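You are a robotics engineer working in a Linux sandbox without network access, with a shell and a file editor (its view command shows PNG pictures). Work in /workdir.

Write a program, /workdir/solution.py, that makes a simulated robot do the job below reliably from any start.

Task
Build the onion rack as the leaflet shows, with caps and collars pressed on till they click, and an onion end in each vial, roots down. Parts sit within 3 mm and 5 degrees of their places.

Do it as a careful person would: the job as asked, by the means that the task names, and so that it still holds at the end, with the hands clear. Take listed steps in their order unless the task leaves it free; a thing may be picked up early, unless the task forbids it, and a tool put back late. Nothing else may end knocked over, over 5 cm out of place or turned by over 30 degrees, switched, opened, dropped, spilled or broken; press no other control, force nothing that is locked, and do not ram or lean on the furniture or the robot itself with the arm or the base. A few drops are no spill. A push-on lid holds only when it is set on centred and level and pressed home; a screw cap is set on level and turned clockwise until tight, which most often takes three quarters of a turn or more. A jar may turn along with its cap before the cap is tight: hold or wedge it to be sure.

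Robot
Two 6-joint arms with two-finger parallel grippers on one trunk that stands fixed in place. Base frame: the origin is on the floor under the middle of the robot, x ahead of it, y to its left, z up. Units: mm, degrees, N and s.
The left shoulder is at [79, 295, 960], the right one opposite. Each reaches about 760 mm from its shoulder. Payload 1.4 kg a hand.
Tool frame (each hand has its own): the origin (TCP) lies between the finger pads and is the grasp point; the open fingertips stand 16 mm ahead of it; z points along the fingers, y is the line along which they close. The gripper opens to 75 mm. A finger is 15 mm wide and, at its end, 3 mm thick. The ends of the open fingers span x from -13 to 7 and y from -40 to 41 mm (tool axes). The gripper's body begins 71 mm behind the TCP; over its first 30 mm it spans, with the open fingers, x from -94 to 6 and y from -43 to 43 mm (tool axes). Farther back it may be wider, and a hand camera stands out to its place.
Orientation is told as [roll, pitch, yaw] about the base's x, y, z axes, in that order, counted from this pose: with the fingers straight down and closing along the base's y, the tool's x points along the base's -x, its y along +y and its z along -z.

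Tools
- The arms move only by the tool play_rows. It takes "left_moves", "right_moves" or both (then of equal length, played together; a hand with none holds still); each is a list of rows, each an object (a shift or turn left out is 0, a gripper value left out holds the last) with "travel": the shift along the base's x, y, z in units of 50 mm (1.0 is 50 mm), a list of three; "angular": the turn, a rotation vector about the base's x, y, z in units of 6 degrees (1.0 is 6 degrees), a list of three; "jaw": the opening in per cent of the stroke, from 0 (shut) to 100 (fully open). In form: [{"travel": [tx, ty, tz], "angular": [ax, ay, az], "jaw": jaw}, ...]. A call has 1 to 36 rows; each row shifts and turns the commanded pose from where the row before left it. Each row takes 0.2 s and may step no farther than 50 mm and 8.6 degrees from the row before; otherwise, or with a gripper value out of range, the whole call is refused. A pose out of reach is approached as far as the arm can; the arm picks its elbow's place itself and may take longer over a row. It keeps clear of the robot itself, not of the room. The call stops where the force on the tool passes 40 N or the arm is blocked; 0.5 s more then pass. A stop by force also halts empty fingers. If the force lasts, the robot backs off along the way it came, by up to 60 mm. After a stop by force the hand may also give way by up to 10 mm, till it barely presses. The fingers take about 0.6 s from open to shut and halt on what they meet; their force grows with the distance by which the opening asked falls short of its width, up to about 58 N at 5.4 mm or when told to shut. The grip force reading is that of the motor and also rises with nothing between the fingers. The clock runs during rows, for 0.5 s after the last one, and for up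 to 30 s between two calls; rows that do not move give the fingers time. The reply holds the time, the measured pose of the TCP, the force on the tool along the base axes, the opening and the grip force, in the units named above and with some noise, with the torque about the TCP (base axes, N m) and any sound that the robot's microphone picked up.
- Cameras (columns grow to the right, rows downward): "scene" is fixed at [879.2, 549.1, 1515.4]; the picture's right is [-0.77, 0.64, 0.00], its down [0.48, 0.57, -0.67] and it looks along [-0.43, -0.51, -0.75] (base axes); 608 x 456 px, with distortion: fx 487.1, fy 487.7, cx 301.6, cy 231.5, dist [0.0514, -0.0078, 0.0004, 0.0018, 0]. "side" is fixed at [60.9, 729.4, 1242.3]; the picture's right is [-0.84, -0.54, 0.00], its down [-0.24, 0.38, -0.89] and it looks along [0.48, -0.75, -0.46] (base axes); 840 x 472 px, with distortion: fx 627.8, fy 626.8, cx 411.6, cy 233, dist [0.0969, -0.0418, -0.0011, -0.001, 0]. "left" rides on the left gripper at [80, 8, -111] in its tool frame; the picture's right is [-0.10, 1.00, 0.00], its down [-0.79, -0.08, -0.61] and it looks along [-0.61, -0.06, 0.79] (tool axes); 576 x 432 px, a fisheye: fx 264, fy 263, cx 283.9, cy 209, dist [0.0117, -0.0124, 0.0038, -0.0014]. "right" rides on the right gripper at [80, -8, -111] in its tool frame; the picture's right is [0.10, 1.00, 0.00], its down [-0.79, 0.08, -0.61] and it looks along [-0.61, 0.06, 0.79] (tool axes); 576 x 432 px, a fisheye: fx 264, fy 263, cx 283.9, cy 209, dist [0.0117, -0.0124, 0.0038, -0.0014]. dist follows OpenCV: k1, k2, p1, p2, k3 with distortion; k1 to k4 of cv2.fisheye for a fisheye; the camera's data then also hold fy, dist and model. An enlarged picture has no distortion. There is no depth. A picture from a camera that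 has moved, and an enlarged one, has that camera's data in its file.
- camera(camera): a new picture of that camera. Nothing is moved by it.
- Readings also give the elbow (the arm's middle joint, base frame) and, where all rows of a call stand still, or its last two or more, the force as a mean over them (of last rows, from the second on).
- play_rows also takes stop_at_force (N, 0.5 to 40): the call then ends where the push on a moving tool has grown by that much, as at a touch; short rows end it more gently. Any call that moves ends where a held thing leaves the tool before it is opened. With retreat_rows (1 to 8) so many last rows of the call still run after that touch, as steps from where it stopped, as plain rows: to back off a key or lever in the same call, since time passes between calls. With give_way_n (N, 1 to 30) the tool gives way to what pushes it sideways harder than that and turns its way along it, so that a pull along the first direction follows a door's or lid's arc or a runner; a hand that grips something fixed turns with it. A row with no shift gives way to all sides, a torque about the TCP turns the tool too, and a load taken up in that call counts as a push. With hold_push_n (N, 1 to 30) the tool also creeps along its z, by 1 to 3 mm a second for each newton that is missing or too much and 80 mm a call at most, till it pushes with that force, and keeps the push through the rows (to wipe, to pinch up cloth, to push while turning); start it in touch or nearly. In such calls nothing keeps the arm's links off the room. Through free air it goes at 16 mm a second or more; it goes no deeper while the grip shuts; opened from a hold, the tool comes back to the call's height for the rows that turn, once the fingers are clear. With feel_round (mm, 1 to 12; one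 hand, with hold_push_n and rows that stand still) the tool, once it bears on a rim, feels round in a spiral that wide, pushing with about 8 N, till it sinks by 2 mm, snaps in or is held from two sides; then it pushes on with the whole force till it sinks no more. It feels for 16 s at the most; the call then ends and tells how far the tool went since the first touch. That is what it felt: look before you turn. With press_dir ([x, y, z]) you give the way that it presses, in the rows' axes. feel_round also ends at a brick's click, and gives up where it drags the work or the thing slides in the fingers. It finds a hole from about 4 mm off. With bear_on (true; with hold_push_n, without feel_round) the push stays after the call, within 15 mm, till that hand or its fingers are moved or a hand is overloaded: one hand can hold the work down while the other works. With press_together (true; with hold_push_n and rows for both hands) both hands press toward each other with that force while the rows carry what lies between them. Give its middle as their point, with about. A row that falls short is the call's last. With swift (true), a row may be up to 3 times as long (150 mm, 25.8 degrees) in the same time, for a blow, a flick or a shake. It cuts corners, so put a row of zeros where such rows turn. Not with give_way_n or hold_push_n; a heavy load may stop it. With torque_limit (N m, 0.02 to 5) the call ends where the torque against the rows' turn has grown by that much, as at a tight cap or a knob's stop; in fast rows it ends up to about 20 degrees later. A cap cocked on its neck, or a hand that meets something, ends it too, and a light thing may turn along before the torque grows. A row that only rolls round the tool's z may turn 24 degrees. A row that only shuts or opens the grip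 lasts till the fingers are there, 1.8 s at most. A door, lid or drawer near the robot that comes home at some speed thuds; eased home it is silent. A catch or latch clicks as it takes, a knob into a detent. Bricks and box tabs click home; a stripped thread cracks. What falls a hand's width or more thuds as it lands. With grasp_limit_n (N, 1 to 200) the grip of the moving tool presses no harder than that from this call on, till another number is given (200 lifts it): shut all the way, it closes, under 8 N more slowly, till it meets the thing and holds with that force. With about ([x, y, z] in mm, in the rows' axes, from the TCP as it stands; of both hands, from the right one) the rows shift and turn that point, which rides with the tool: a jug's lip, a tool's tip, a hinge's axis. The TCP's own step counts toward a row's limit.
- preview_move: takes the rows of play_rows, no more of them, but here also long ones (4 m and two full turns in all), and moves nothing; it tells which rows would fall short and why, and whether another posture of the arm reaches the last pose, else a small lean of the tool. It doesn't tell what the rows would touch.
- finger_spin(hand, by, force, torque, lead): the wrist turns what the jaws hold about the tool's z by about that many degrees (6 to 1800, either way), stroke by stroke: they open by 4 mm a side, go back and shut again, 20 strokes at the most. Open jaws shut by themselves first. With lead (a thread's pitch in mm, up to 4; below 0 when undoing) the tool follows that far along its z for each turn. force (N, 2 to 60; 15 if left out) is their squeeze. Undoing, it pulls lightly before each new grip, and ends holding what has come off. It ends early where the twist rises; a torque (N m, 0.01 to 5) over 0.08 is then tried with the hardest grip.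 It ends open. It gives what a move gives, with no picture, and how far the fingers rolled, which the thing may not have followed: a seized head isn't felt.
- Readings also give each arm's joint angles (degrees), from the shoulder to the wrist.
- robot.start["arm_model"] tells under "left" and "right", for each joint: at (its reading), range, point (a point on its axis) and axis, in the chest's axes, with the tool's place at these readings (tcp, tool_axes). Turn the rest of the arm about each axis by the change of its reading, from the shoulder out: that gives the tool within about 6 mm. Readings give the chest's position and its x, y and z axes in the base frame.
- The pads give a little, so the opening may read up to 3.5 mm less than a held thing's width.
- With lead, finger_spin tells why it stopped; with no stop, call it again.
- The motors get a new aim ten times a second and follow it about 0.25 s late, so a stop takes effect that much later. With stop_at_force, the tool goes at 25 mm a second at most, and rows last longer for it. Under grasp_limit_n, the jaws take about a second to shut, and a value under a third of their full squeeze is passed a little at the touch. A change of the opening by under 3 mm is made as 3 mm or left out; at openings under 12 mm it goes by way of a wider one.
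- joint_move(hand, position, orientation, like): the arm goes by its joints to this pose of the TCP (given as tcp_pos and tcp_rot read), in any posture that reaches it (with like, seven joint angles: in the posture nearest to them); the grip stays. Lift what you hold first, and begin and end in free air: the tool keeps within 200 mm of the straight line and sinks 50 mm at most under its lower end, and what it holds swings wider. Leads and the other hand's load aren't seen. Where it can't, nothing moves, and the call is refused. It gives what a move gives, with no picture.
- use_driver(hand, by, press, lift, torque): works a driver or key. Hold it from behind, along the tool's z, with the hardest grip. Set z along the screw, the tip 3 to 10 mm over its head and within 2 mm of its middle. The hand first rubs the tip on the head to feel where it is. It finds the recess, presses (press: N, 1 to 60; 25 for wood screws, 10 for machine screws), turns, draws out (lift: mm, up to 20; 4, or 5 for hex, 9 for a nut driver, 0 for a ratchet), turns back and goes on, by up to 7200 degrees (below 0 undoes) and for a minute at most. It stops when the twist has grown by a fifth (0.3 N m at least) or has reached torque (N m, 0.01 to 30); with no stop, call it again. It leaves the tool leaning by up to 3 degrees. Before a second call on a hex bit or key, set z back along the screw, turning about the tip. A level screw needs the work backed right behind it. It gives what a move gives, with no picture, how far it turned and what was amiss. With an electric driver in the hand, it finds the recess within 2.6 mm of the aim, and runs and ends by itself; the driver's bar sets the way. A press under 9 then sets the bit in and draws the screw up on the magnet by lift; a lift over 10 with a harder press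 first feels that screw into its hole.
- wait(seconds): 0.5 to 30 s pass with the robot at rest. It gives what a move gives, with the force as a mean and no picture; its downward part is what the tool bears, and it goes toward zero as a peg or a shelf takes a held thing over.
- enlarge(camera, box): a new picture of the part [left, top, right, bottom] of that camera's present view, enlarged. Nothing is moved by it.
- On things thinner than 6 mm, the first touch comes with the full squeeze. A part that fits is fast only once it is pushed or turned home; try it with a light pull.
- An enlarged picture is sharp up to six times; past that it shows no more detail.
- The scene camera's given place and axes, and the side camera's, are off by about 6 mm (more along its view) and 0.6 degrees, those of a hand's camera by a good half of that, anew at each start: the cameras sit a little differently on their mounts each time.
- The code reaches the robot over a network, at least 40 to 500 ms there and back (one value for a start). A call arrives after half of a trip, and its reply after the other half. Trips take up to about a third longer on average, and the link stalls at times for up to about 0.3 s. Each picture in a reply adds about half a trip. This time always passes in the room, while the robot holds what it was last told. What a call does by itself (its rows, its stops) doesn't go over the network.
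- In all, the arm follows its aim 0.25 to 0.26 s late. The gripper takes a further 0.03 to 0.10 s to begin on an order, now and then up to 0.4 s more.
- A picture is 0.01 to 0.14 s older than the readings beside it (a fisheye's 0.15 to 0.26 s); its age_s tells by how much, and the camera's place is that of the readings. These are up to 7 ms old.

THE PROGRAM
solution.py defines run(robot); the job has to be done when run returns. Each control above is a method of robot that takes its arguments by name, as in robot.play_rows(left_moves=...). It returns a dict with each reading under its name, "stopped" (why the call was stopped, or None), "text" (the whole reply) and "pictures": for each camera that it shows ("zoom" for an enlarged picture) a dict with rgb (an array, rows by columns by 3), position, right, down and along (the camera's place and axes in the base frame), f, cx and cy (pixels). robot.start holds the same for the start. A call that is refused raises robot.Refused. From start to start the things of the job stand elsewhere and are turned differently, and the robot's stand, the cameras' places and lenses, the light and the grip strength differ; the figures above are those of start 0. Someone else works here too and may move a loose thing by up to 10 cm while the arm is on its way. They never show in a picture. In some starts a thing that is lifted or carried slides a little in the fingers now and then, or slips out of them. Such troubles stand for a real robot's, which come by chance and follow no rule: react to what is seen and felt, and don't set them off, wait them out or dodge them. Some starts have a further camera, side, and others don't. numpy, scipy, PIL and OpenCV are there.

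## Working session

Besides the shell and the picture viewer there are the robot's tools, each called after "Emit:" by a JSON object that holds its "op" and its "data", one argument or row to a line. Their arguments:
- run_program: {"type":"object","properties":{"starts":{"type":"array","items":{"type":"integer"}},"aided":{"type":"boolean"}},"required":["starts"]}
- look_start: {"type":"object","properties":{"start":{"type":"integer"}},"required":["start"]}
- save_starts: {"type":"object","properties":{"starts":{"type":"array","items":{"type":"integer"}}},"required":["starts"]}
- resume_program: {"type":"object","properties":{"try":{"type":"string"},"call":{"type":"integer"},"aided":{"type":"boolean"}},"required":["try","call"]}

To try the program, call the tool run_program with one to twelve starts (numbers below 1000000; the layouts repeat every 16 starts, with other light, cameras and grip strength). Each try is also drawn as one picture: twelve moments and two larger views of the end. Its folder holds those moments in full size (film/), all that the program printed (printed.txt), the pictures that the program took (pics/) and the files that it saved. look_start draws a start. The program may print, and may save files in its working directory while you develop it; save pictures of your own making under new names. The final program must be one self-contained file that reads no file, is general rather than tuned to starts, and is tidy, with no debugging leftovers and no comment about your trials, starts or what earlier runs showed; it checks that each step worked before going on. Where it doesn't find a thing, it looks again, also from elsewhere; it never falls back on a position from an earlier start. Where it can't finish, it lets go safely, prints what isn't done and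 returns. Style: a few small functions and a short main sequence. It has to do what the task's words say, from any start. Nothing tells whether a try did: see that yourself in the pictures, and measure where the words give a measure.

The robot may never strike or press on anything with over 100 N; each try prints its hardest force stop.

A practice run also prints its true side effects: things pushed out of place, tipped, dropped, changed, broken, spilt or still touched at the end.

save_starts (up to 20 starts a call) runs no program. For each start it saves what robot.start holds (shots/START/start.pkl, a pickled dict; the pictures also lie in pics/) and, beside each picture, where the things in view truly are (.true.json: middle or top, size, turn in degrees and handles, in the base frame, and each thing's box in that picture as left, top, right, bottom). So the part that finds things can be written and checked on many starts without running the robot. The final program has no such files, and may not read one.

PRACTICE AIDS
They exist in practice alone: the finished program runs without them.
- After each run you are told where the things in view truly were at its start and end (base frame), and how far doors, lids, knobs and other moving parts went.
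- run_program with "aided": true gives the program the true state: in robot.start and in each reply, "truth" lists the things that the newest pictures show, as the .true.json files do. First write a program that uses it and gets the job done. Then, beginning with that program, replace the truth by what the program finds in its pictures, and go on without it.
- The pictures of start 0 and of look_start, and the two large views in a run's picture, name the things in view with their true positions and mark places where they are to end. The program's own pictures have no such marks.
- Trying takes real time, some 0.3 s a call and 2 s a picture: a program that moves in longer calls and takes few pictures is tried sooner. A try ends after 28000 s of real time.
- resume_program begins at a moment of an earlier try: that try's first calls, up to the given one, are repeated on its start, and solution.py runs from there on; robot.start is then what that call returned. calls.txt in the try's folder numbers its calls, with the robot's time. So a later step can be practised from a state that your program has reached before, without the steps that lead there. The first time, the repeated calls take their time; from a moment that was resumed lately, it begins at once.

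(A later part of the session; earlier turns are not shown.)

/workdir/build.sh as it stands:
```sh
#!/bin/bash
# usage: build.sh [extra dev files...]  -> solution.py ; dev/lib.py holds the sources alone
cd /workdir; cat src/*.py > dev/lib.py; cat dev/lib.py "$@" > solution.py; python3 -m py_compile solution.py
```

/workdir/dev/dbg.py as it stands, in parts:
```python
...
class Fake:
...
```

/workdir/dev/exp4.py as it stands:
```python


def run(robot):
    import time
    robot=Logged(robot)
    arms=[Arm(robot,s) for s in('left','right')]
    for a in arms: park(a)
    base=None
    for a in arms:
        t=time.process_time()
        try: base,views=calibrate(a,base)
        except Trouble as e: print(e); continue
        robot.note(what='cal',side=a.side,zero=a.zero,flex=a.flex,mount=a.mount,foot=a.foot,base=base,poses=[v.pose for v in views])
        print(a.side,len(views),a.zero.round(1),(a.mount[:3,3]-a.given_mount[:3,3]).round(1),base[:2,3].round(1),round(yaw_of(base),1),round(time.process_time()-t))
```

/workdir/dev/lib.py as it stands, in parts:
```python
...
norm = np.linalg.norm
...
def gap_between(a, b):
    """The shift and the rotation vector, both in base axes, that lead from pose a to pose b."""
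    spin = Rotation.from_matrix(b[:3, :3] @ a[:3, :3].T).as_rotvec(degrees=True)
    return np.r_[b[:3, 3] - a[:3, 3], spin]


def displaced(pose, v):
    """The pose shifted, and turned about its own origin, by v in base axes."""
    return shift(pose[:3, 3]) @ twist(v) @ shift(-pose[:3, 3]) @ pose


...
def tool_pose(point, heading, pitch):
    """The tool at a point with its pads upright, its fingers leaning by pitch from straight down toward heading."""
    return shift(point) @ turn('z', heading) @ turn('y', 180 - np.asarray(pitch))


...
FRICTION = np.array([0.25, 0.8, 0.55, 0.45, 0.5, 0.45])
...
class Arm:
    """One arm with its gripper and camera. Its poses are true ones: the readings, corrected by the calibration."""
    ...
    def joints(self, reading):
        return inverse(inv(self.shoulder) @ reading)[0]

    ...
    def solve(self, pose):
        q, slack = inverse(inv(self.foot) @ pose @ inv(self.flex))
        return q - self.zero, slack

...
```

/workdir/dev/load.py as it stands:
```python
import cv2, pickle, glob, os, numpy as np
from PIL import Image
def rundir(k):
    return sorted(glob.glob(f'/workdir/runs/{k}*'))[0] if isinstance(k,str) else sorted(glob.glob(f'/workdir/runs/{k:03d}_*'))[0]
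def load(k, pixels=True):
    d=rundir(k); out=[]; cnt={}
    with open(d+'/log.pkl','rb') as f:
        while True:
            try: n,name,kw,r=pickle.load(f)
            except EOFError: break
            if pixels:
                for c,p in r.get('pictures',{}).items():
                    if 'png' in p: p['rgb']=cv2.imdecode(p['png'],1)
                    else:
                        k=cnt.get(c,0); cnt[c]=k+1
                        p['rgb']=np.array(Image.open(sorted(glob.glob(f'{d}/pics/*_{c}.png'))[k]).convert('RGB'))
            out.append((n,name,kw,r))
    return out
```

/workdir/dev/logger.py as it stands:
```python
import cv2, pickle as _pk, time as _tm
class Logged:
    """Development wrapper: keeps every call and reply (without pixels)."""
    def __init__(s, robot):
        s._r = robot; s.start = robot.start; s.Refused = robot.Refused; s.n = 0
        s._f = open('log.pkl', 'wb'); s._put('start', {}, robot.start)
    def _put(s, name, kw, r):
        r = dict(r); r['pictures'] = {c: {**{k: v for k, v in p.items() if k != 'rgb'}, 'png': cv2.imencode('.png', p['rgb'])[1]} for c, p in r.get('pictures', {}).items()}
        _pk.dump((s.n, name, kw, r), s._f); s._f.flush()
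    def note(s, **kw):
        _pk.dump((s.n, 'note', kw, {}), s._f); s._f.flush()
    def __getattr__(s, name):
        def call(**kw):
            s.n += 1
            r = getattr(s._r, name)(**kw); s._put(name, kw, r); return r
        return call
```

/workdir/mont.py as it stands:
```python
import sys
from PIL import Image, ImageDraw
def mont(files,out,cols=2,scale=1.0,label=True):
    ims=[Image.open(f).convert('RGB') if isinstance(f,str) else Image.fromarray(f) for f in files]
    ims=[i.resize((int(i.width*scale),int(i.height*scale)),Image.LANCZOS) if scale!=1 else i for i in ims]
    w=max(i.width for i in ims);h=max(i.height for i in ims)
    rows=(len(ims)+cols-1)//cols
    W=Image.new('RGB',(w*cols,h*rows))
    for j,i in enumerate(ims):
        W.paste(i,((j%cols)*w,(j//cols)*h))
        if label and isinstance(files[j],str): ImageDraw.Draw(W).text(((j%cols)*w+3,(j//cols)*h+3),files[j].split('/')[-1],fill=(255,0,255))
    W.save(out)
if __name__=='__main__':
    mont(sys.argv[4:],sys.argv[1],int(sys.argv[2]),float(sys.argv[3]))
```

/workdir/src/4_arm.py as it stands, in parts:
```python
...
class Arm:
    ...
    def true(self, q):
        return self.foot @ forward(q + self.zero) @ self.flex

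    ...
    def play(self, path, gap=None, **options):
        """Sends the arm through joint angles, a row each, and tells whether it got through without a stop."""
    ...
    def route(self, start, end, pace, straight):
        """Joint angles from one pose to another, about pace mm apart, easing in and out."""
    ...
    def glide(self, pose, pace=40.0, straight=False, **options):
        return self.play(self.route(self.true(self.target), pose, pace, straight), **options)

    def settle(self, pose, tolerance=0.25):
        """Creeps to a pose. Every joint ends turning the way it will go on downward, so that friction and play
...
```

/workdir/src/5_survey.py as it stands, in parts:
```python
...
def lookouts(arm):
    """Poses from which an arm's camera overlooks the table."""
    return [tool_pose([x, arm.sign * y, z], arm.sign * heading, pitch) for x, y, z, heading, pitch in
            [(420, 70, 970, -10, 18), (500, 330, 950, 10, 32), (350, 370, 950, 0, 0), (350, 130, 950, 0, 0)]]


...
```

View /tmp/m1.png

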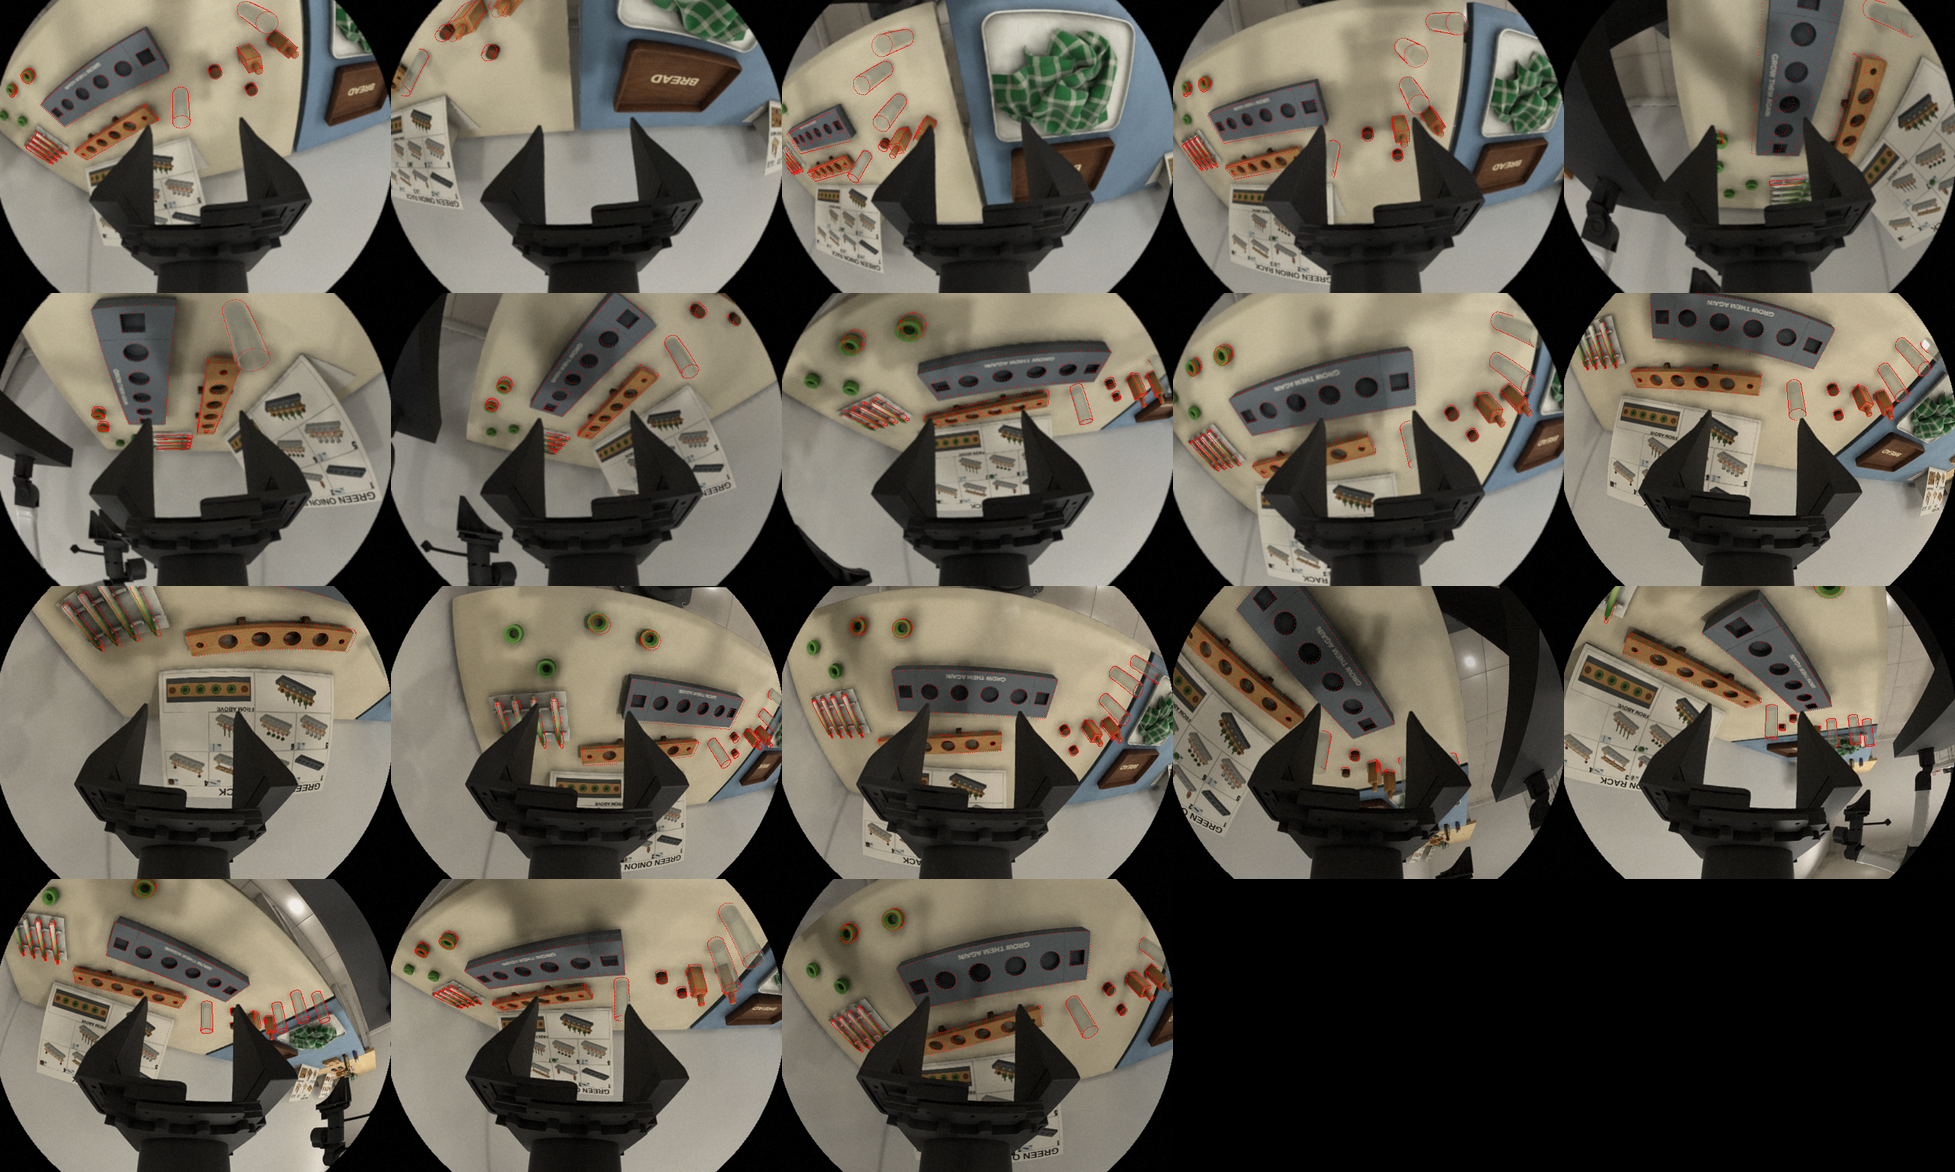

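```bash
cd /workdir && python3 - <<'EOF'
s=open('src/4_arm.py').read()
s=s.replace('''        return self.play(self.route(self.true(self.target), pose, pace, straight), **options)
''','''        path = self.route(self.true(self.target), pose, pace, straight)
        return self.play([*path, path[-1], path[-1]], **options)
''')
open('src/4_arm.py','w').write(s)
s=open('src/5_survey.py').read()
s=s.replace("(500, 330, 950, 10, 32), (350, 370, 950, 0, 0)","(470, 310, 980, -5, 22), (350, 350, 950, 0, 0)")
open('src/5_survey.py','w').write(s)
EOF
cat >> dev/exp4.py <<'EOF'
    a=arms[0]; rng=np.random.default_rng(0); out=[]
    P=tool_pose([450,120,900],-25,30); a.glide(P)
    for k in range(4):
        n=robot.n; robot.note(what='settle',pose=P); a.settle(P); e=gap_between(a.pose,P)
        out.append((robot.n-n,round(norm(e[:3]),2),round(norm(e[3:]),2)))
        P=displaced(P,rng.normal(size=6)*[1,1,1,.3,.3,.3])
    P=displaced(a.pose,[0,0,-10,0,0,0]); robot.note(what='down',pose=P); a.glide(P,5,True)
    print(*['%d:%.2f/%.2f'%o for o in out],gap_between(a.pose,P).round(2))
EOF
./build.sh dev/logger.py dev/exp4.py
```

```text
(no output)
```

Emit:
{"op": "run_program", "data": {
  "starts": [16,17,18,19,20,21,22,23],
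  "aided": true
}}

```text
start 16: the program ran to its end; ended at 115 s after 64 calls; force stops 0; side effects: none; picture: runs/007_start16/film.png
truly, at the start (base frame, mm): slate base middle [530.0, -42.0, 754.0], turned -85.0 degrees; square post middle [412.0, 254.0, 780.0], turned -178.0 degrees; square post middle [413.0, -72.0, 780.0], turned -63.0 degrees; vial rail middle [686.0, 40.0, 758.0], turned -96.0 degrees; growing vial middle [402.0, 308.0, 784.0], turned -152.0 degrees; green onion end middle [566.0, -311.0, 759.0], turned -66.0 degrees; growing vial middle [415.0, 102.0, 784.0], turned -112.0 degrees; green onion end middle [583.0, -347.0, 759.0], turned -66.0 degrees; growing vial middle [594.0, 347.0, 784.0], turned -93.0 degrees; green onion end middle [599.0, -383.0, 759.0], turned -66.0 degrees; growing vial middle [523.0, 196.0, 784.0], turned 36.0 degrees; green onion end middle [616.0, -420.0, 759.0], turned -66.0 degrees; post cap middle [508.0, 300.0, 749.0], turned -124.0 degrees; post cap middle [772.0, 238.0, 749.0], turned -21.0 degrees; vial collar middle [419.0, -3.0, 749.0], turned -123.0 degrees; vial collar middle [429.0, -215.0, 749.0], turned -176.0 degrees
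truly, at the end (base frame, mm): slate base middle [530.0, -42.0, 754.0], turned -85.0 degrees; square post middle [412.0, 254.0, 780.0], turned -178.0 degrees; square post middle [413.0, -72.0, 780.0], turned -63.0 degrees; vial rail middle [686.0, 40.0, 758.0], turned -96.0 degrees; growing vial middle [402.0, 308.0, 784.0], turned -152.0 degrees; green onion end middle [566.0, -311.0, 759.0], turned -66.0 degrees; growing vial middle [415.0, 102.0, 784.0], turned -112.0 degrees; green onion end middle [583.0, -347.0, 759.0], turned -66.0 degrees; growing vial middle [594.0, 347.0, 784.0], turned -93.0 degrees; green onion end middle [599.0, -383.0, 759.0], turned -66.0 degrees; growing vial middle [523.0, 196.0, 784.0], turned 36.0 degrees; green onion end middle [616.0, -420.0, 759.0], turned -66.0 degrees; post cap middle [508.0, 300.0, 749.0], turned -124.0 degrees; post cap middle [772.0, 238.0, 749.0], turned -21.0 degrees; vial collar middle [419.0, -3.0, 749.0], turned -123.0 degrees; vial collar middle [429.0, -215.0, 749.0], turned -176.0 degrees
left 9 [-0.   0.3 -1.1  1.3  1.  -3.9] [-1.5 -0.4 -1. ] [533.2 -41.3] 95.3 3
right 9 [ 0.  -0.3  0.1 -0.2 -1.2  0.9] [ 1.7 -0.4  0.8] [533.2 -41.3] 95.3 3
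5:3.61/0.68 5:3.51/0.72 5:2.85/0.66 5:3.12/0.60 [ 0.89  0.15  1.05 -0.15 -0.26  0.  ]

start 17: the program ran to its end; ended at 135 s after 64 calls; force stops 0; side effects: none; picture: runs/007_start17/film.png
truly, at the start (base frame, mm): slate base middle [424.0, -92.0, 754.0], turned -92.0 degrees; square post middle [339.0, 47.0, 780.0], turned 41.0 degrees; square post middle [731.0, 237.0, 780.0], turned -31.0 degrees; vial rail middle [573.0, -65.0, 758.0], turned -83.0 degrees; growing vial middle [282.0, 286.0, 784.0], turned 29.0 degrees; green onion end middle [451.0, -314.0, 759.0], turned -70.0 degrees; growing vial middle [375.0, 159.0, 784.0], turned -76.0 degrees; green onion end middle [465.0, -352.0, 759.0], turned -70.0 degrees; growing vial middle [310.0, 207.0, 784.0], turned -111.0 degrees; green onion end middle [479.0, -390.0, 759.0], turned -70.0 degrees; growing vial middle [465.0, 192.0, 784.0], turned -117.0 degrees; green onion end middle [492.0, -427.0, 759.0], turned -70.0 degrees; post cap middle [500.0, 96.0, 749.0], turned 82.0 degrees; post cap middle [592.0, 151.0, 749.0], turned -53.0 degrees; vial collar middle [476.0, -536.0, 749.0], turned 23.0 degrees; vial collar middle [603.0, -313.0, 749.0], turned -73.0 degrees
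truly, at the end (base frame, mm): slate base middle [424.0, -92.0, 754.0], turned -92.0 degrees; square post middle [339.0, 47.0, 780.0], turned 41.0 degrees; square post middle [731.0, 237.0, 780.0], turned -31.0 degrees; vial rail middle [573.0, -65.0, 758.0], turned -83.0 degrees; growing vial middle [282.0, 286.0, 784.0], turned 29.0 degrees; green onion end middle [451.0, -314.0, 759.0], turned -70.0 degrees; growing vial middle [375.0, 159.0, 784.0], turned -76.0 degrees; green onion end middle [465.0, -352.0, 759.0], turned -70.0 degrees; growing vial middle [310.0, 207.0, 784.0], turned -111.0 degrees; green onion end middle [479.0, -390.0, 759.0], turned -70.0 degrees; growing vial middle [465.0, 192.0, 784.0], turned -117.0 degrees; green onion end middle [492.0, -427.0, 759.0], turned -70.0 degrees; post cap middle [500.0, 96.0, 749.0], turned 82.0 degrees; post cap middle [592.0, 151.0, 749.0], turned -53.0 degrees; vial collar middle [476.0, -536.0, 749.0], turned 23.0 degrees; vial collar middle [603.0, -313.0, 749.0], turned -73.0 degrees
left 9 [ 0.1  0.5 -1.4  2.6  0.1 -1.5] [-1.4 -1.4  1.8] [419.1 -95.3] 87.0 3
right 9 [ 0.  -0.  -0.2  5.2  0.7  0.4] [-3.8  0.1  4.9] [419.1 -95.3] 87.0 3
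5:1.54/0.57 5:1.64/0.30 5:1.63/0.15 5:1.74/0.30 [ 1.1  -1.05 -1.07 -0.17 -0.14 -0.05]

start 18: the program ran to its end; ended at 142 s after 64 calls; force stops 0; side effects: none; picture: runs/007_start18/film.png
truly, at the start (base frame, mm): slate base middle [457.0, -144.0, 754.0], turned 85.0 degrees; square post middle [415.0, 172.0, 780.0], turned -16.0 degrees; square post middle [657.0, 204.0, 780.0], turned 155.0 degrees; vial rail middle [574.0, -146.0, 758.0], turned -96.0 degrees; growing vial middle [377.0, 249.0, 784.0], turned 163.0 degrees; green onion end middle [554.0, -363.0, 759.0], turned -75.0 degrees; growing vial middle [486.0, 166.0, 784.0], turned -72.0 degrees; green onion end middle [564.0, -402.0, 759.0], turned -75.0 degrees; growing vial middle [525.0, 242.0, 784.0], turned -104.0 degrees; green onion end middle [574.0, -440.0, 759.0], turned -75.0 degrees; growing vial middle [399.0, 74.0, 784.0], turned -79.0 degrees; green onion end middle [584.0, -479.0, 759.0], turned -75.0 degrees; post cap middle [660.0, 130.0, 749.0], turned 124.0 degrees; post cap middle [556.0, 65.0, 749.0], turned -47.0 degrees; vial collar middle [335.0, -198.0, 749.0], turned -135.0 degrees; vial collar middle [308.0, -380.0, 749.0], turned 105.0 degrees
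truly, at the end (base frame, mm): slate base middle [457.0, -144.0, 754.0], turned 85.0 degrees; square post middle [415.0, 172.0, 780.0], turned -16.0 degrees; square post middle [657.0, 204.0, 780.0], turned 155.0 degrees; vial rail middle [574.0, -146.0, 758.0], turned -96.0 degrees; growing vial middle [377.0, 249.0, 784.0], turned 163.0 degrees; green onion end middle [554.0, -363.0, 759.0], turned -75.0 degrees; growing vial middle [486.0, 166.0, 784.0], turned -72.0 degrees; green onion end middle [564.0, -402.0, 759.0], turned -75.0 degrees; growing vial middle [525.0, 242.0, 784.0], turned -104.0 degrees; green onion end middle [574.0, -440.0, 759.0], turned -75.0 degrees; growing vial middle [399.0, 74.0, 784.0], turned -79.0 degrees; green onion end middle [584.0, -479.0, 759.0], turned -75.0 degrees; post cap middle [660.0, 130.0, 749.0], turned 124.0 degrees; post cap middle [556.0, 65.0, 749.0], turned -47.0 degrees; vial collar middle [335.0, -198.0, 749.0], turned -135.0 degrees; vial collar middle [308.0, -380.0, 749.0], turned 105.0 degrees
left 9 [ 0.  -0.2 -0.3 -0.8  1.6 -1.3] [-0.1 -1.2  3.8] [ 465.4 -140.4] 85.0 3
right 9 [-0.  -0.3  0.6 -1.4  0.1 -0.2] [-0.4  1.9  5. ] [ 465.4 -140.4] 85.0 3
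5:1.78/0.46 5:0.70/0.33 5:4.60/0.82 5:1.15/0.24 [ 0.02 -0.17  0.43 -0.09 -0.18 -0.  ]

start 19: the program ran to its end; ended at 116 s after 69 calls; force stops 0; side effects: none; picture: runs/007_start19/film.png
truly, at the start (base frame, mm): slate base middle [483.0, -128.0, 754.0], turned -92.0 degrees; square post middle [401.0, -80.0, 780.0], turned 170.0 degrees; square post middle [651.0, 217.0, 780.0], turned 99.0 degrees; vial rail middle [611.0, -86.0, 758.0], turned 94.0 degrees; growing vial middle [351.0, 276.0, 784.0], turned -133.0 degrees; green onion end middle [588.0, -384.0, 759.0], turned -92.0 degrees; growing vial middle [355.0, 55.0, 784.0], turned -64.0 degrees; green onion end middle [587.0, -424.0, 759.0], turned -92.0 degrees; growing vial middle [390.0, 163.0, 784.0], turned 159.0 degrees; green onion end middle [586.0, -464.0, 759.0], turned -92.0 degrees; growing vial middle [452.0, 159.0, 784.0], turned 176.0 degrees; green onion end middle [585.0, -504.0, 759.0], turned -92.0 degrees; post cap middle [523.0, 117.0, 749.0], turned 87.0 degrees; post cap middle [707.0, 155.0, 749.0], turned 95.0 degrees; vial collar middle [473.0, -534.0, 749.0], turned -103.0 degrees; vial collar middle [461.0, -407.0, 749.0], turned -41.0 degrees
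truly, at the end (base frame, mm): slate base middle [483.0, -128.0, 754.0], turned -92.0 degrees; square post middle [401.0, -80.0, 780.0], turned 170.0 degrees; square post middle [651.0, 217.0, 780.0], turned 99.0 degrees; vial rail middle [611.0, -86.0, 758.0], turned 94.0 degrees; growing vial middle [351.0, 276.0, 784.0], turned -133.0 degrees; green onion end middle [588.0, -384.0, 759.0], turned -92.0 degrees; growing vial middle [355.0, 55.0, 784.0], turned -64.0 degrees; green onion end middle [587.0, -424.0, 759.0], turned -92.0 degrees; growing vial middle [390.0, 163.0, 784.0], turned 159.0 degrees; green onion end middle [586.0, -464.0, 759.0], turned -92.0 degrees; growing vial middle [452.0, 159.0, 784.0], turned 176.0 degrees; green onion end middle [585.0, -504.0, 759.0], turned -92.0 degrees; post cap middle [523.0, 117.0, 749.0], turned 87.0 degrees; post cap middle [707.0, 155.0, 749.0], turned 95.0 degrees; vial collar middle [473.0, -534.0, 749.0], turned -103.0 degrees; vial collar middle [461.0, -407.0, 749.0], turned -41.0 degrees
left 9 [ 0.   0.5 -1.8 -0.   1.8 -0.6] [-3.9 -1.7  4.3] [ 495.3 -123.1] 88.3 3
right 9 [-0.  -0.2  0.2  0.4 -2.4  0.3] [-3.  -1.7 -2.5] [ 495.3 -123.1] 88.3 3
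5:1.72/0.24 5:2.45/0.37 5:1.81/0.36 5:3.23/0.62 [-1.73  0.96 -2.76  0.18  0.36  0.  ]

start 20: the program ran to its end; ended at 110 s after 64 calls; force stops 0; side effects: none; picture: runs/007_start20/film.png
truly, at the start (base frame, mm): slate base middle [420.0, -120.0, 754.0], turned -88.0 degrees; square post middle [480.0, 180.0, 780.0], turned -178.0 degrees; square post middle [465.0, 245.0, 780.0], turned 133.0 degrees; vial rail middle [567.0, -195.0, 758.0], turned -80.0 degrees; growing vial middle [281.0, 253.0, 784.0], turned -83.0 degrees; green onion end middle [498.0, -406.0, 759.0], turned -82.0 degrees; growing vial middle [327.0, 195.0, 784.0], turned -31.0 degrees; green onion end middle [503.0, -446.0, 759.0], turned -82.0 degrees; growing vial middle [400.0, 200.0, 784.0], turned -60.0 degrees; green onion end middle [509.0, -485.0, 759.0], turned -82.0 degrees; growing vial middle [531.0, 29.0, 784.0], turned -163.0 degrees; green onion end middle [514.0, -525.0, 759.0], turned -82.0 degrees; post cap middle [501.0, 113.0, 749.0], turned 58.0 degrees; post cap middle [569.0, 177.0, 749.0], turned -16.0 degrees; vial collar middle [305.0, -256.0, 749.0], turned 63.0 degrees; vial collar middle [293.0, -347.0, 749.0], turned 12.0 degrees
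truly, at the end (base frame, mm): slate base middle [420.0, -120.0, 754.0], turned -88.0 degrees; square post middle [480.0, 180.0, 780.0], turned -178.0 degrees; square post middle [465.0, 245.0, 780.0], turned 133.0 degrees; vial rail middle [567.0, -195.0, 758.0], turned -80.0 degrees; growing vial middle [281.0, 253.0, 784.0], turned -83.0 degrees; green onion end middle [498.0, -406.0, 759.0], turned -82.0 degrees; growing vial middle [327.0, 195.0, 784.0], turned -31.0 degrees; green onion end middle [503.0, -446.0, 759.0], turned -82.0 degrees; growing vial middle [400.0, 200.0, 784.0], turned -60.0 degrees; green onion end middle [509.0, -485.0, 759.0], turned -82.0 degrees; growing vial middle [531.0, 29.0, 784.0], turned -163.0 degrees; green onion end middle [514.0, -525.0, 759.0], turned -82.0 degrees; post cap middle [501.0, 113.0, 749.0], turned 58.0 degrees; post cap middle [569.0, 177.0, 749.0], turned -16.0 degrees; vial collar middle [305.0, -256.0, 749.0], turned 63.0 degrees; vial collar middle [293.0, -347.0, 749.0], turned 12.0 degrees
left 9 [-0.   0.8 -1.   4.7  0.1  4.5] [ 0.9  3.8 -2.5] [ 403.7 -118. ] 91.7 4
right 9 [ 0.  -0.1 -0.   0.6 -1.3 -0.5] [-1.2  0.4  5.9] [ 403.7 -118. ] 91.7 3
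5:3.43/0.80 5:2.65/0.74 5:1.69/0.38 5:5.97/0.89 [ 2.34 -0.35  0.08 -0.25 -0.44 -0.05]

start 21: the program ran to its end; ended at 112 s after 66 calls; force stops 0; side effects: none; picture: runs/007_start21/film.png
truly, at the start (base frame, mm): slate base middle [553.0, -55.0, 754.0], turned -96.0 degrees; square post middle [365.0, 12.0, 780.0], turned -158.0 degrees; square post middle [401.0, 169.0, 780.0], turned -149.0 degrees; vial rail middle [669.0, -17.0, 758.0], turned -86.0 degrees; growing vial middle [433.0, 358.0, 784.0], turned -54.0 degrees; green onion end middle [588.0, -259.0, 759.0], turned -90.0 degrees; growing vial middle [457.0, 268.0, 784.0], turned -100.0 degrees; green onion end middle [588.0, -299.0, 759.0], turned -90.0 degrees; growing vial middle [530.0, 283.0, 784.0], turned -86.0 degrees; green onion end middle [588.0, -339.0, 759.0], turned -90.0 degrees; growing vial middle [624.0, 252.0, 784.0], turned 49.0 degrees; green onion end middle [588.0, -379.0, 759.0], turned -90.0 degrees; post cap middle [550.0, 173.0, 749.0], turned -147.0 degrees; post cap middle [616.0, 178.0, 749.0], turned -44.0 degrees; vial collar middle [443.0, -176.0, 749.0], turned -137.0 degrees; vial collar middle [629.0, -486.0, 749.0], turned -112.0 degrees
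truly, at the end (base frame, mm): slate base middle [553.0, -55.0, 754.0], turned -96.0 degrees; square post middle [365.0, 12.0, 780.0], turned -158.0 degrees; square post middle [401.0, 169.0, 780.0], turned -149.0 degrees; vial rail middle [669.0, -17.0, 758.0], turned -86.0 degrees; growing vial middle [433.0, 358.0, 784.0], turned -54.0 degrees; green onion end middle [588.0, -259.0, 759.0], turned -90.0 degrees; growing vial middle [457.0, 268.0, 784.0], turned -100.0 degrees; green onion end middle [588.0, -299.0, 759.0], turned -90.0 degrees; growing vial middle [530.0, 283.0, 784.0], turned -86.0 degrees; green onion end middle [588.0, -339.0, 759.0], turned -90.0 degrees; growing vial middle [624.0, 252.0, 784.0], turned 49.0 degrees; green onion end middle [588.0, -379.0, 759.0], turned -90.0 degrees; post cap middle [550.0, 173.0, 749.0], turned -147.0 degrees; post cap middle [616.0, 178.0, 749.0], turned -44.0 degrees; vial collar middle [443.0, -176.0, 749.0], turned -137.0 degrees; vial collar middle [629.0, -486.0, 749.0], turned -112.0 degrees
left 9 [ 0.  -1.1  0.5 -2.6 -0.7  2.6] [ 1.7 -4.9 -2.1] [563.2 -57.7] 83.7 4
right 9 [-0.   0.8 -0.9 -1.9 -0.  -0.4] [-0.4 -0.5  3. ] [563.2 -57.7] 83.7 3
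5:4.98/0.98 5:2.84/0.63 5:1.77/0.11 5:1.39/0.27 [ 1.19 -0.54  0.41 -0.12 -0.06 -0.05]

start 22: the program ran to its end; ended at 119 s after 64 calls; force stops 0; side effects: none; picture: runs/007_start22/film.png
truly, at the start (base frame, mm): slate base middle [451.0, -42.0, 754.0], turned -83.0 degrees; square post middle [529.0, 159.0, 780.0], turned 46.0 degrees; square post middle [345.0, 71.0, 780.0], turned -121.0 degrees; vial rail middle [577.0, -88.0, 758.0], turned -96.0 degrees; growing vial middle [278.0, 288.0, 784.0], turned -142.0 degrees; green onion end middle [497.0, -314.0, 759.0], turned -84.0 degrees; growing vial middle [325.0, 212.0, 784.0], turned -78.0 degrees; green onion end middle [502.0, -354.0, 759.0], turned -84.0 degrees; growing vial middle [456.0, 304.0, 784.0], turned -88.0 degrees; green onion end middle [506.0, -394.0, 759.0], turned -84.0 degrees; growing vial middle [303.0, 133.0, 784.0], turned -45.0 degrees; green onion end middle [511.0, -433.0, 759.0], turned -84.0 degrees; post cap middle [453.0, 228.0, 749.0], turned -61.0 degrees; post cap middle [544.0, 226.0, 749.0], turned -143.0 degrees; vial collar middle [402.0, -246.0, 749.0], turned 5.0 degrees; vial collar middle [348.0, -58.0, 749.0], turned 44.0 degrees
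truly, at the end (base frame, mm): slate base middle [451.0, -42.0, 754.0], turned -83.0 degrees; square post middle [529.0, 159.0, 780.0], turned 46.0 degrees; square post middle [345.0, 71.0, 780.0], turned -121.0 degrees; vial rail middle [577.0, -88.0, 758.0], turned -96.0 degrees; growing vial middle [278.0, 288.0, 784.0], turned -142.0 degrees; green onion end middle [497.0, -314.0, 759.0], turned -84.0 degrees; growing vial middle [325.0, 212.0, 784.0], turned -78.0 degrees; green onion end middle [502.0, -354.0, 759.0], turned -84.0 degrees; growing vial middle [456.0, 304.0, 784.0], turned -88.0 degrees; green onion end middle [506.0, -394.0, 759.0], turned -84.0 degrees; growing vial middle [303.0, 133.0, 784.0], turned -45.0 degrees; green onion end middle [511.0, -433.0, 759.0], turned -84.0 degrees; post cap middle [453.0, 228.0, 749.0], turned -61.0 degrees; post cap middle [544.0, 226.0, 749.0], turned -143.0 degrees; vial collar middle [402.0, -246.0, 749.0], turned 5.0 degrees; vial collar middle [348.0, -58.0, 749.0], turned 44.0 degrees
left 9 [-0.   0.4 -0.6 -0.3  1.3 -2.8] [-0.4  3.5 -0.8] [458.3 -42.9] 97.5 3
right 9 [-0.  -0.1  0.2  1.6 -0.3  2. ] [-7.3  1.5  9.4] [458.3 -42.9] 97.5 3
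5:4.98/0.59 5:1.98/0.67 5:3.20/0.55 5:1.92/0.23 [ 0.17  0.01 -1.17 -0.05 -0.09 -0.  ]

start 23: the program ran to its end; ended at 119 s after 64 calls; force stops 0; side effects: none; picture: runs/007_start23/film.png
truly, at the start (base frame, mm): slate base middle [459.0, 18.0, 754.0], turned -100.0 degrees; square post middle [303.0, 427.0, 780.0], turned 153.0 degrees; square post middle [408.0, 215.0, 780.0], turned -46.0 degrees; vial rail middle [589.0, 2.0, 758.0], turned -83.0 degrees; growing vial middle [350.0, 266.0, 784.0], turned -59.0 degrees; green onion end middle [538.0, -208.0, 759.0], turned -90.0 degrees; growing vial middle [427.0, 294.0, 784.0], turned -64.0 degrees; green onion end middle [538.0, -248.0, 759.0], turned -90.0 degrees; growing vial middle [489.0, 414.0, 784.0], turned -113.0 degrees; green onion end middle [538.0, -288.0, 759.0], turned -90.0 degrees; growing vial middle [636.0, 208.0, 784.0], turned 46.0 degrees; green onion end middle [538.0, -328.0, 759.0], turned -90.0 degrees; post cap middle [554.0, 214.0, 749.0], turned 92.0 degrees; post cap middle [705.0, 283.0, 749.0], turned 160.0 degrees; vial collar middle [387.0, -403.0, 749.0], turned -17.0 degrees; vial collar middle [366.0, -263.0, 749.0], turned -101.0 degrees
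truly, at the end (base frame, mm): slate base middle [459.0, 18.0, 754.0], turned -100.0 degrees; square post middle [303.0, 427.0, 780.0], turned 153.0 degrees; square post middle [408.0, 215.0, 780.0], turned -46.0 degrees; vial rail middle [589.0, 2.0, 758.0], turned -83.0 degrees; growing vial middle [350.0, 266.0, 784.0], turned -59.0 degrees; green onion end middle [538.0, -208.0, 759.0], turned -90.0 degrees; growing vial middle [427.0, 294.0, 784.0], turned -64.0 degrees; green onion end middle [538.0, -248.0, 759.0], turned -90.0 degrees; growing vial middle [489.0, 414.0, 784.0], turned -113.0 degrees; green onion end middle [538.0, -288.0, 759.0], turned -90.0 degrees; growing vial middle [636.0, 208.0, 784.0], turned 46.0 degrees; green onion end middle [538.0, -328.0, 759.0], turned -90.0 degrees; post cap middle [554.0, 214.0, 749.0], turned 92.0 degrees; post cap middle [705.0, 283.0, 749.0], turned 160.0 degrees; vial collar middle [387.0, -403.0, 749.0], turned -17.0 degrees; vial collar middle [366.0, -263.0, 749.0], turned -101.0 degrees
left 9 [-0.  -0.5  0.9  3.4  1.5 -4.1] [-0.9 -3.1  0.3] [446.6  19.3] 81.0 3
right 9 [ 0.   0.4 -1.1 -3.4 -1.9  2.6] [-2.8  2.3  7.4] [446.6  19.3] 81.0 4
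5:1.68/0.76 5:2.45/0.48 5:1.78/0.49 5:0.56/0.25 [ 1.35 -0.62 -1.51  0.06  0.08  0.1 ]
```

```bash
cd /workdir/dev && cat >> dbg.py <<'EOF'
def trace(key,side,first=0,last=10**9):
    """commanded (accumulated) and read joint angles per call"""
    L=load(key,pixels=False); a=Arm(Fake({**L[0][3],'pictures':load_start_pics(key)}),side); aim=a.reading; out=[]
    for n,name,kw,r in L[1:]:
        if name=='play_rows' and side+'_moves' in kw:
            path=[]
            for row in kw[side+'_moves']:
                aim=displaced(aim,np.r_[np.array(row.get('travel',[0,0,0]))*50,np.array(row.get('angular',[0,0,0]))*6]); path.append(a.joints(aim))
            a.reply=r
            if first<=n<=last: out.append((n,np.array(path),a.joints(a.reading),r,kw))
            if r['stopped']: aim=a.reading
        elif name=='note' and first<=n<=last: out.append((n,None,None,None,kw))
    return out
def load_start_pics(key):
    import pickle,load as _l
    r=pickle.load(open(_l.rundir(key)+'/log.pkl','rb'))[3]
    return {c:{**p,'rgb':cv2.imdecode(p['png'],1)} for c,p in r['pictures'].items()}
EOF
cat > t2.py <<'EOF'
from dbg import *
ref=None
for n,path,q,r,kw in trace(sys.argv[1],'left',43):
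    if path is None:
        if kw.get('what')!='cal': print(kw['what'])
        continue
    if ref is None: ref=q
    print(n,'first',path[0]-ref,'cmd',path[-1]-ref,'q',q-ref,'c-q',path[-1]-q)
EOF
python3 t2.py 007_start20
```

```text
43 first [ 45.29 -18.23  -1.93  49.48   0.3   20.49] cmd [-0.21  0.49 -0.09 -0.68 -0.08 -0.31] q [0. 0. 0. 0. 0. 0.] c-q [-0.21  0.49 -0.09 -0.68 -0.08 -0.31]
settle
44 first [-1.21 -1.61 -1.69  0.72 -1.58 -1.71] cmd [-0.21  0.49 -0.09 -0.68 -0.08 -0.31] q [-0.37 -0.31 -0.57 -0.2  -0.59 -0.58] c-q [ 0.15  0.8   0.48 -0.48  0.51  0.27]
45 first [-0.06  1.28  0.38 -1.16  0.42 -0.04] cmd [-0.06  1.28  0.38 -1.16  0.42 -0.04] q [-0.27  0.52  0.13 -0.88 -0.07 -0.47] c-q [ 0.22  0.76  0.26 -0.28  0.49  0.43]
46 first [ 0.   -0.85 -1.43  0.43  0.4   0.12] cmd [ 0.    1.25  0.17 -0.97  0.4   0.12] q [-0.22  0.36 -0.11 -0.74  0.3  -0.07] c-q [ 0.22  0.89  0.28 -0.23  0.1   0.19]
47 first [ 0.01  1.37  0.18  0.49 -1.48 -1.52] cmd [ 0.01  1.37  0.18 -0.91  0.02 -0.12] q [-0.04  0.58 -0.01 -0.43 -0.36 -0.54] c-q [ 0.05  0.79  0.19 -0.48  0.38  0.42]
48 first [-1.17 -0.83 -1.5  -1.16  0.3   0.11] cmd [-0.17  1.27  0.1  -1.16  0.3   0.11] q [-0.4   0.3  -0.26 -0.94  0.06  0.04] c-q [ 0.23  0.97  0.36 -0.22  0.23  0.06]
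settle
49 first [-1.04 -0.75 -1.3   0.43 -1.18 -1.75] cmd [-0.04  1.35  0.3  -0.97  0.32 -0.35] q [-0.19  0.36 -0.01 -0.88  0.08 -0.63] c-q [ 0.15  0.99  0.31 -0.09  0.24  0.28]
50 first [-1.13  1.37 -1.35  0.57  0.32 -0.13] cmd [-0.13  1.37  0.25 -0.83  0.32 -0.13] q [-0.45  0.75 -0.09 -0.05  0.19 -0.24] c-q [ 0.32  0.63  0.34 -0.78  0.13  0.1 ]
51 first [ 0.05 -1.09  0.28 -1.53 -1.29 -1.71] cmd [ 0.05  1.01  0.28 -1.53  0.21 -0.31] q [-0.12  0.67 -0.02 -1.32 -0.3  -0.65] c-q [ 0.16  0.34  0.3  -0.21  0.51  0.34]
52 first [-1.11 -1.38 -1.36  0.45  0.59 -0.08] cmd [-0.11  0.72  0.24 -0.95  0.59 -0.08] q [-0.39  0.48 -0.84  0.07  0.34 -0.31] c-q [ 0.28  0.24  1.08 -1.03  0.26  0.23]
53 first [ 0.   -1.48  1.02 -1.77 -1.16 -1.58] cmd [ 0.    0.62  1.02 -1.77  0.34 -0.18] q [-0.05  0.34  0.2  -1.67 -0.11 -0.4 ] c-q [ 0.05  0.28  0.82 -0.1   0.45  0.22]
settle
54 first [-0.9  -1.47 -0.51 -0.06 -1.36 -1.46] cmd [ 0.1   0.63  1.09 -1.46  0.14 -0.06] q [-0.16 -0.08  0.48 -1.35 -0.38 -0.33] c-q [ 0.26  0.71  0.61 -0.11  0.52  0.28]
55 first [ 0.3   1.06 -0.72 -1.48  0.22 -0.  ] cmd [ 0.3   1.06  0.88 -1.48  0.22 -0.  ] q [ 0.09  0.46  0.77 -1.54 -0.06 -0.16] c-q [0.21 0.6  0.1  0.07 0.28 0.16]
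56 first [-0.74 -1.15 -1.23  0.1  -1.52 -1.52] cmd [ 0.26  0.95  0.37 -1.3  -0.02 -0.12] q [ 0.03  0.13  0.43 -1.61 -0.31 -0.42] c-q [ 0.23  0.82 -0.06  0.31  0.28  0.3 ]
57 first [ 0.27  1.16 -1.39  0.35 -0.02  0.02] cmd [ 0.27  1.16  0.21 -1.05 -0.02  0.02] q [ 0.11  0.56 -0.12 -0.57 -0.27 -0.32] c-q [ 0.17  0.6   0.33 -0.48  0.26  0.35]
58 first [-0.79 -1.15  0.6  -1.84 -1.55  0.07] cmd [ 0.21  0.95  0.6  -1.84 -0.05  0.07] q [-0.18  0.35  0.36 -1.33 -0.25 -0.12] c-q [ 0.4   0.6   0.24 -0.51  0.21  0.19]
settle
59 first [-0.66 -1.66 -0.01 -1.28 -1.7  -1.56] cmd [ 0.34  0.44  1.59 -2.68 -0.2  -0.16] q [ 0.07  0.15  0.65 -2.36 -0.49 -0.36] c-q [ 0.27  0.29  0.94 -0.33  0.28  0.2 ]
60 first [-0.79 -1.98  2.29 -1.1  -0.13 -0.15] cmd [ 0.21  0.12  2.29 -2.5  -0.13 -0.15] q [-0.13 -0.41  1.74 -1.67 -0.3  -0.26] c-q [ 0.34  0.53  0.55 -0.82  0.17  0.11]
61 first [ 0.28  0.36  0.3  -3.   -1.74 -1.64] cmd [ 0.28  0.36  1.9  -3.   -0.24 -0.24] q [ 0.13 -0.12  1.19 -2.86 -0.79 -0.47] c-q [ 0.15  0.48  0.71 -0.14  0.54  0.22]
62 first [-0.91 -1.79  2.06 -0.91  0.13 -0.13] cmd [ 0.09  0.31  2.06 -2.31  0.13 -0.13] q [-0.23 -0.31  1.89 -1.6  -0.06 -0.36] c-q [ 0.32  0.62  0.18 -0.71  0.2   0.23]
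63 first [ 0.26  0.45 -0.08 -2.88 -1.72 -0.12] cmd [ 0.26  0.45  1.52 -2.88 -0.22 -0.12] q [ 0.23  0.18  0.71 -2.75 -0.71 -0.13] c-q [ 0.03  0.27  0.82 -0.12  0.5   0.01]
down
64 first [ 0.26  0.52  1.67 -3.08 -0.22 -0.12] cmd [ 0.26  1.15  2.96 -5.01 -0.22 -0.12] q [ 0.11  0.78  2.12 -4.26 -0.58 -0.26] c-q [ 0.16  0.37  0.84 -0.75  0.36  0.14]
```

```bash
cd /workdir && cat > dev/exp5.py <<'EOF'


def run(robot):
    robot=Logged(robot)
    a=Arm(robot,'left'); P=tool_pose([450,120,900],-25,30); g=a.solve(P)[0]
    way=np.array([1,1,1,-1,1,1.])
    def hold(n): a.play([a.target]*n)
    robot.note(what='creep'); a.glide(P)
    for n in(1,1,1,5,15): hold(n)
    robot.note(what='slow ramp'); a.play([g-way*2.5]*4+[g-way*s for s in np.linspace(2.5,0,16)])
    for n in(1,1,10): hold(n)
    robot.note(what='small steps')
    for k in range(1,6): a.play([g+way*.1*k])
    robot.note(what='reverse steps')
    for k in range(1,9): a.play([g+way*(.5-.25*k)])
    for rep in range(3):
        robot.note(what='dither'); g=g+[.2,-.3,.25,.4,-.2,.1]
        amp=np.linspace(1.8,.3,14)
        a.play([g+FRICTION*s*(-1)**i for i,s in enumerate(amp) for _ in range(2)]+[g,g]); hold(3)
    for rep in range(3):
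        robot.note(what='fast dither'); g=g+[.2,-.3,.25,.4,-.2,.1]
        amp=np.linspace(2.5,.3,14)
        a.play([g+FRICTION*s*(-1)**i for i,s in enumerate(amp)]+[g,g]); hold(3)
    for rep in range(3):
        robot.note(what='slow ramp'); g=g+[.2,-.3,.25,.4,-.2,.1]
        a.play([g-way*2.5]*3+[g-way*s for s in np.linspace(2.5,0,12)]+[g,g])
EOF
./build.sh dev/logger.py dev/exp5.py; cat > dev/t2.py <<'EOF'
from dbg import *
ref=None
for n,path,q,r,kw in trace(sys.argv[1],sys.argv[2],int(sys.argv[3])):
    if path is None:
        if kw.get('what')!='cal': print(kw['what'])
        continue
    if ref is None: ref=path[-1]
    print(n,len(path),'%.1f'%r['clock'],'cmd',path[-1]-ref,'c-q',path[-1]-q)
EOF
```

```text
(no output)
```

Emit:
{"op": "run_program", "data": {
  "starts": [20],
  "aided": true
}}

```text
start 20: the program ran to its end; ended at 81 s after 38 calls; force stops 0; side effects: none; picture: runs/008_start20/film.png
truly, at the start (base frame, mm): slate base middle [420.0, -120.0, 754.0], turned -88.0 degrees; square post middle [480.0, 180.0, 780.0], turned -178.0 degrees; square post middle [465.0, 245.0, 780.0], turned 133.0 degrees; vial rail middle [567.0, -195.0, 758.0], turned -80.0 degrees; growing vial middle [281.0, 253.0, 784.0], turned -83.0 degrees; green onion end middle [498.0, -406.0, 759.0], turned -82.0 degrees; growing vial middle [327.0, 195.0, 784.0], turned -31.0 degrees; green onion end middle [503.0, -446.0, 759.0], turned -82.0 degrees; growing vial middle [400.0, 200.0, 784.0], turned -60.0 degrees; green onion end middle [509.0, -485.0, 759.0], turned -82.0 degrees; growing vial middle [531.0, 29.0, 784.0], turned -163.0 degrees; green onion end middle [514.0, -525.0, 759.0], turned -82.0 degrees; post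 cap middle [501.0, 113.0, 749.0], turned 58.0 degrees; post cap middle [569.0, 177.0, 749.0], turned -16.0 degrees; vial collar middle [305.0, -256.0, 749.0], turned 63.0 degrees; vial collar middle [293.0, -347.0, 749.0], turned 12.0 degrees
truly, at the end (base frame, mm): slate base middle [420.0, -120.0, 754.0], turned -88.0 degrees; square post middle [480.0, 180.0, 780.0], turned -178.0 degrees; square post middle [465.0, 245.0, 780.0], turned 133.0 degrees; vial rail middle [567.0, -195.0, 758.0], turned -80.0 degrees; growing vial middle [281.0, 253.0, 784.0], turned -83.0 degrees; green onion end middle [498.0, -406.0, 759.0], turned -82.0 degrees; growing vial middle [327.0, 195.0, 784.0], turned -31.0 degrees; green onion end middle [503.0, -446.0, 759.0], turned -82.0 degrees; growing vial middle [400.0, 200.0, 784.0], turned -60.0 degrees; green onion end middle [509.0, -485.0, 759.0], turned -82.0 degrees; growing vial middle [531.0, 29.0, 784.0], turned -163.0 degrees; green onion end middle [514.0, -525.0, 759.0], turned -82.0 degrees; post cap middle [501.0, 113.0, 749.0], turned 58.0 degrees; post cap middle [569.0, 177.0, 749.0], turned -16.0 degrees; vial collar middle [305.0, -256.0, 749.0], turned 63.0 degrees; vial collar middle [293.0, -347.0, 749.0], turned 12.0 degrees
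```

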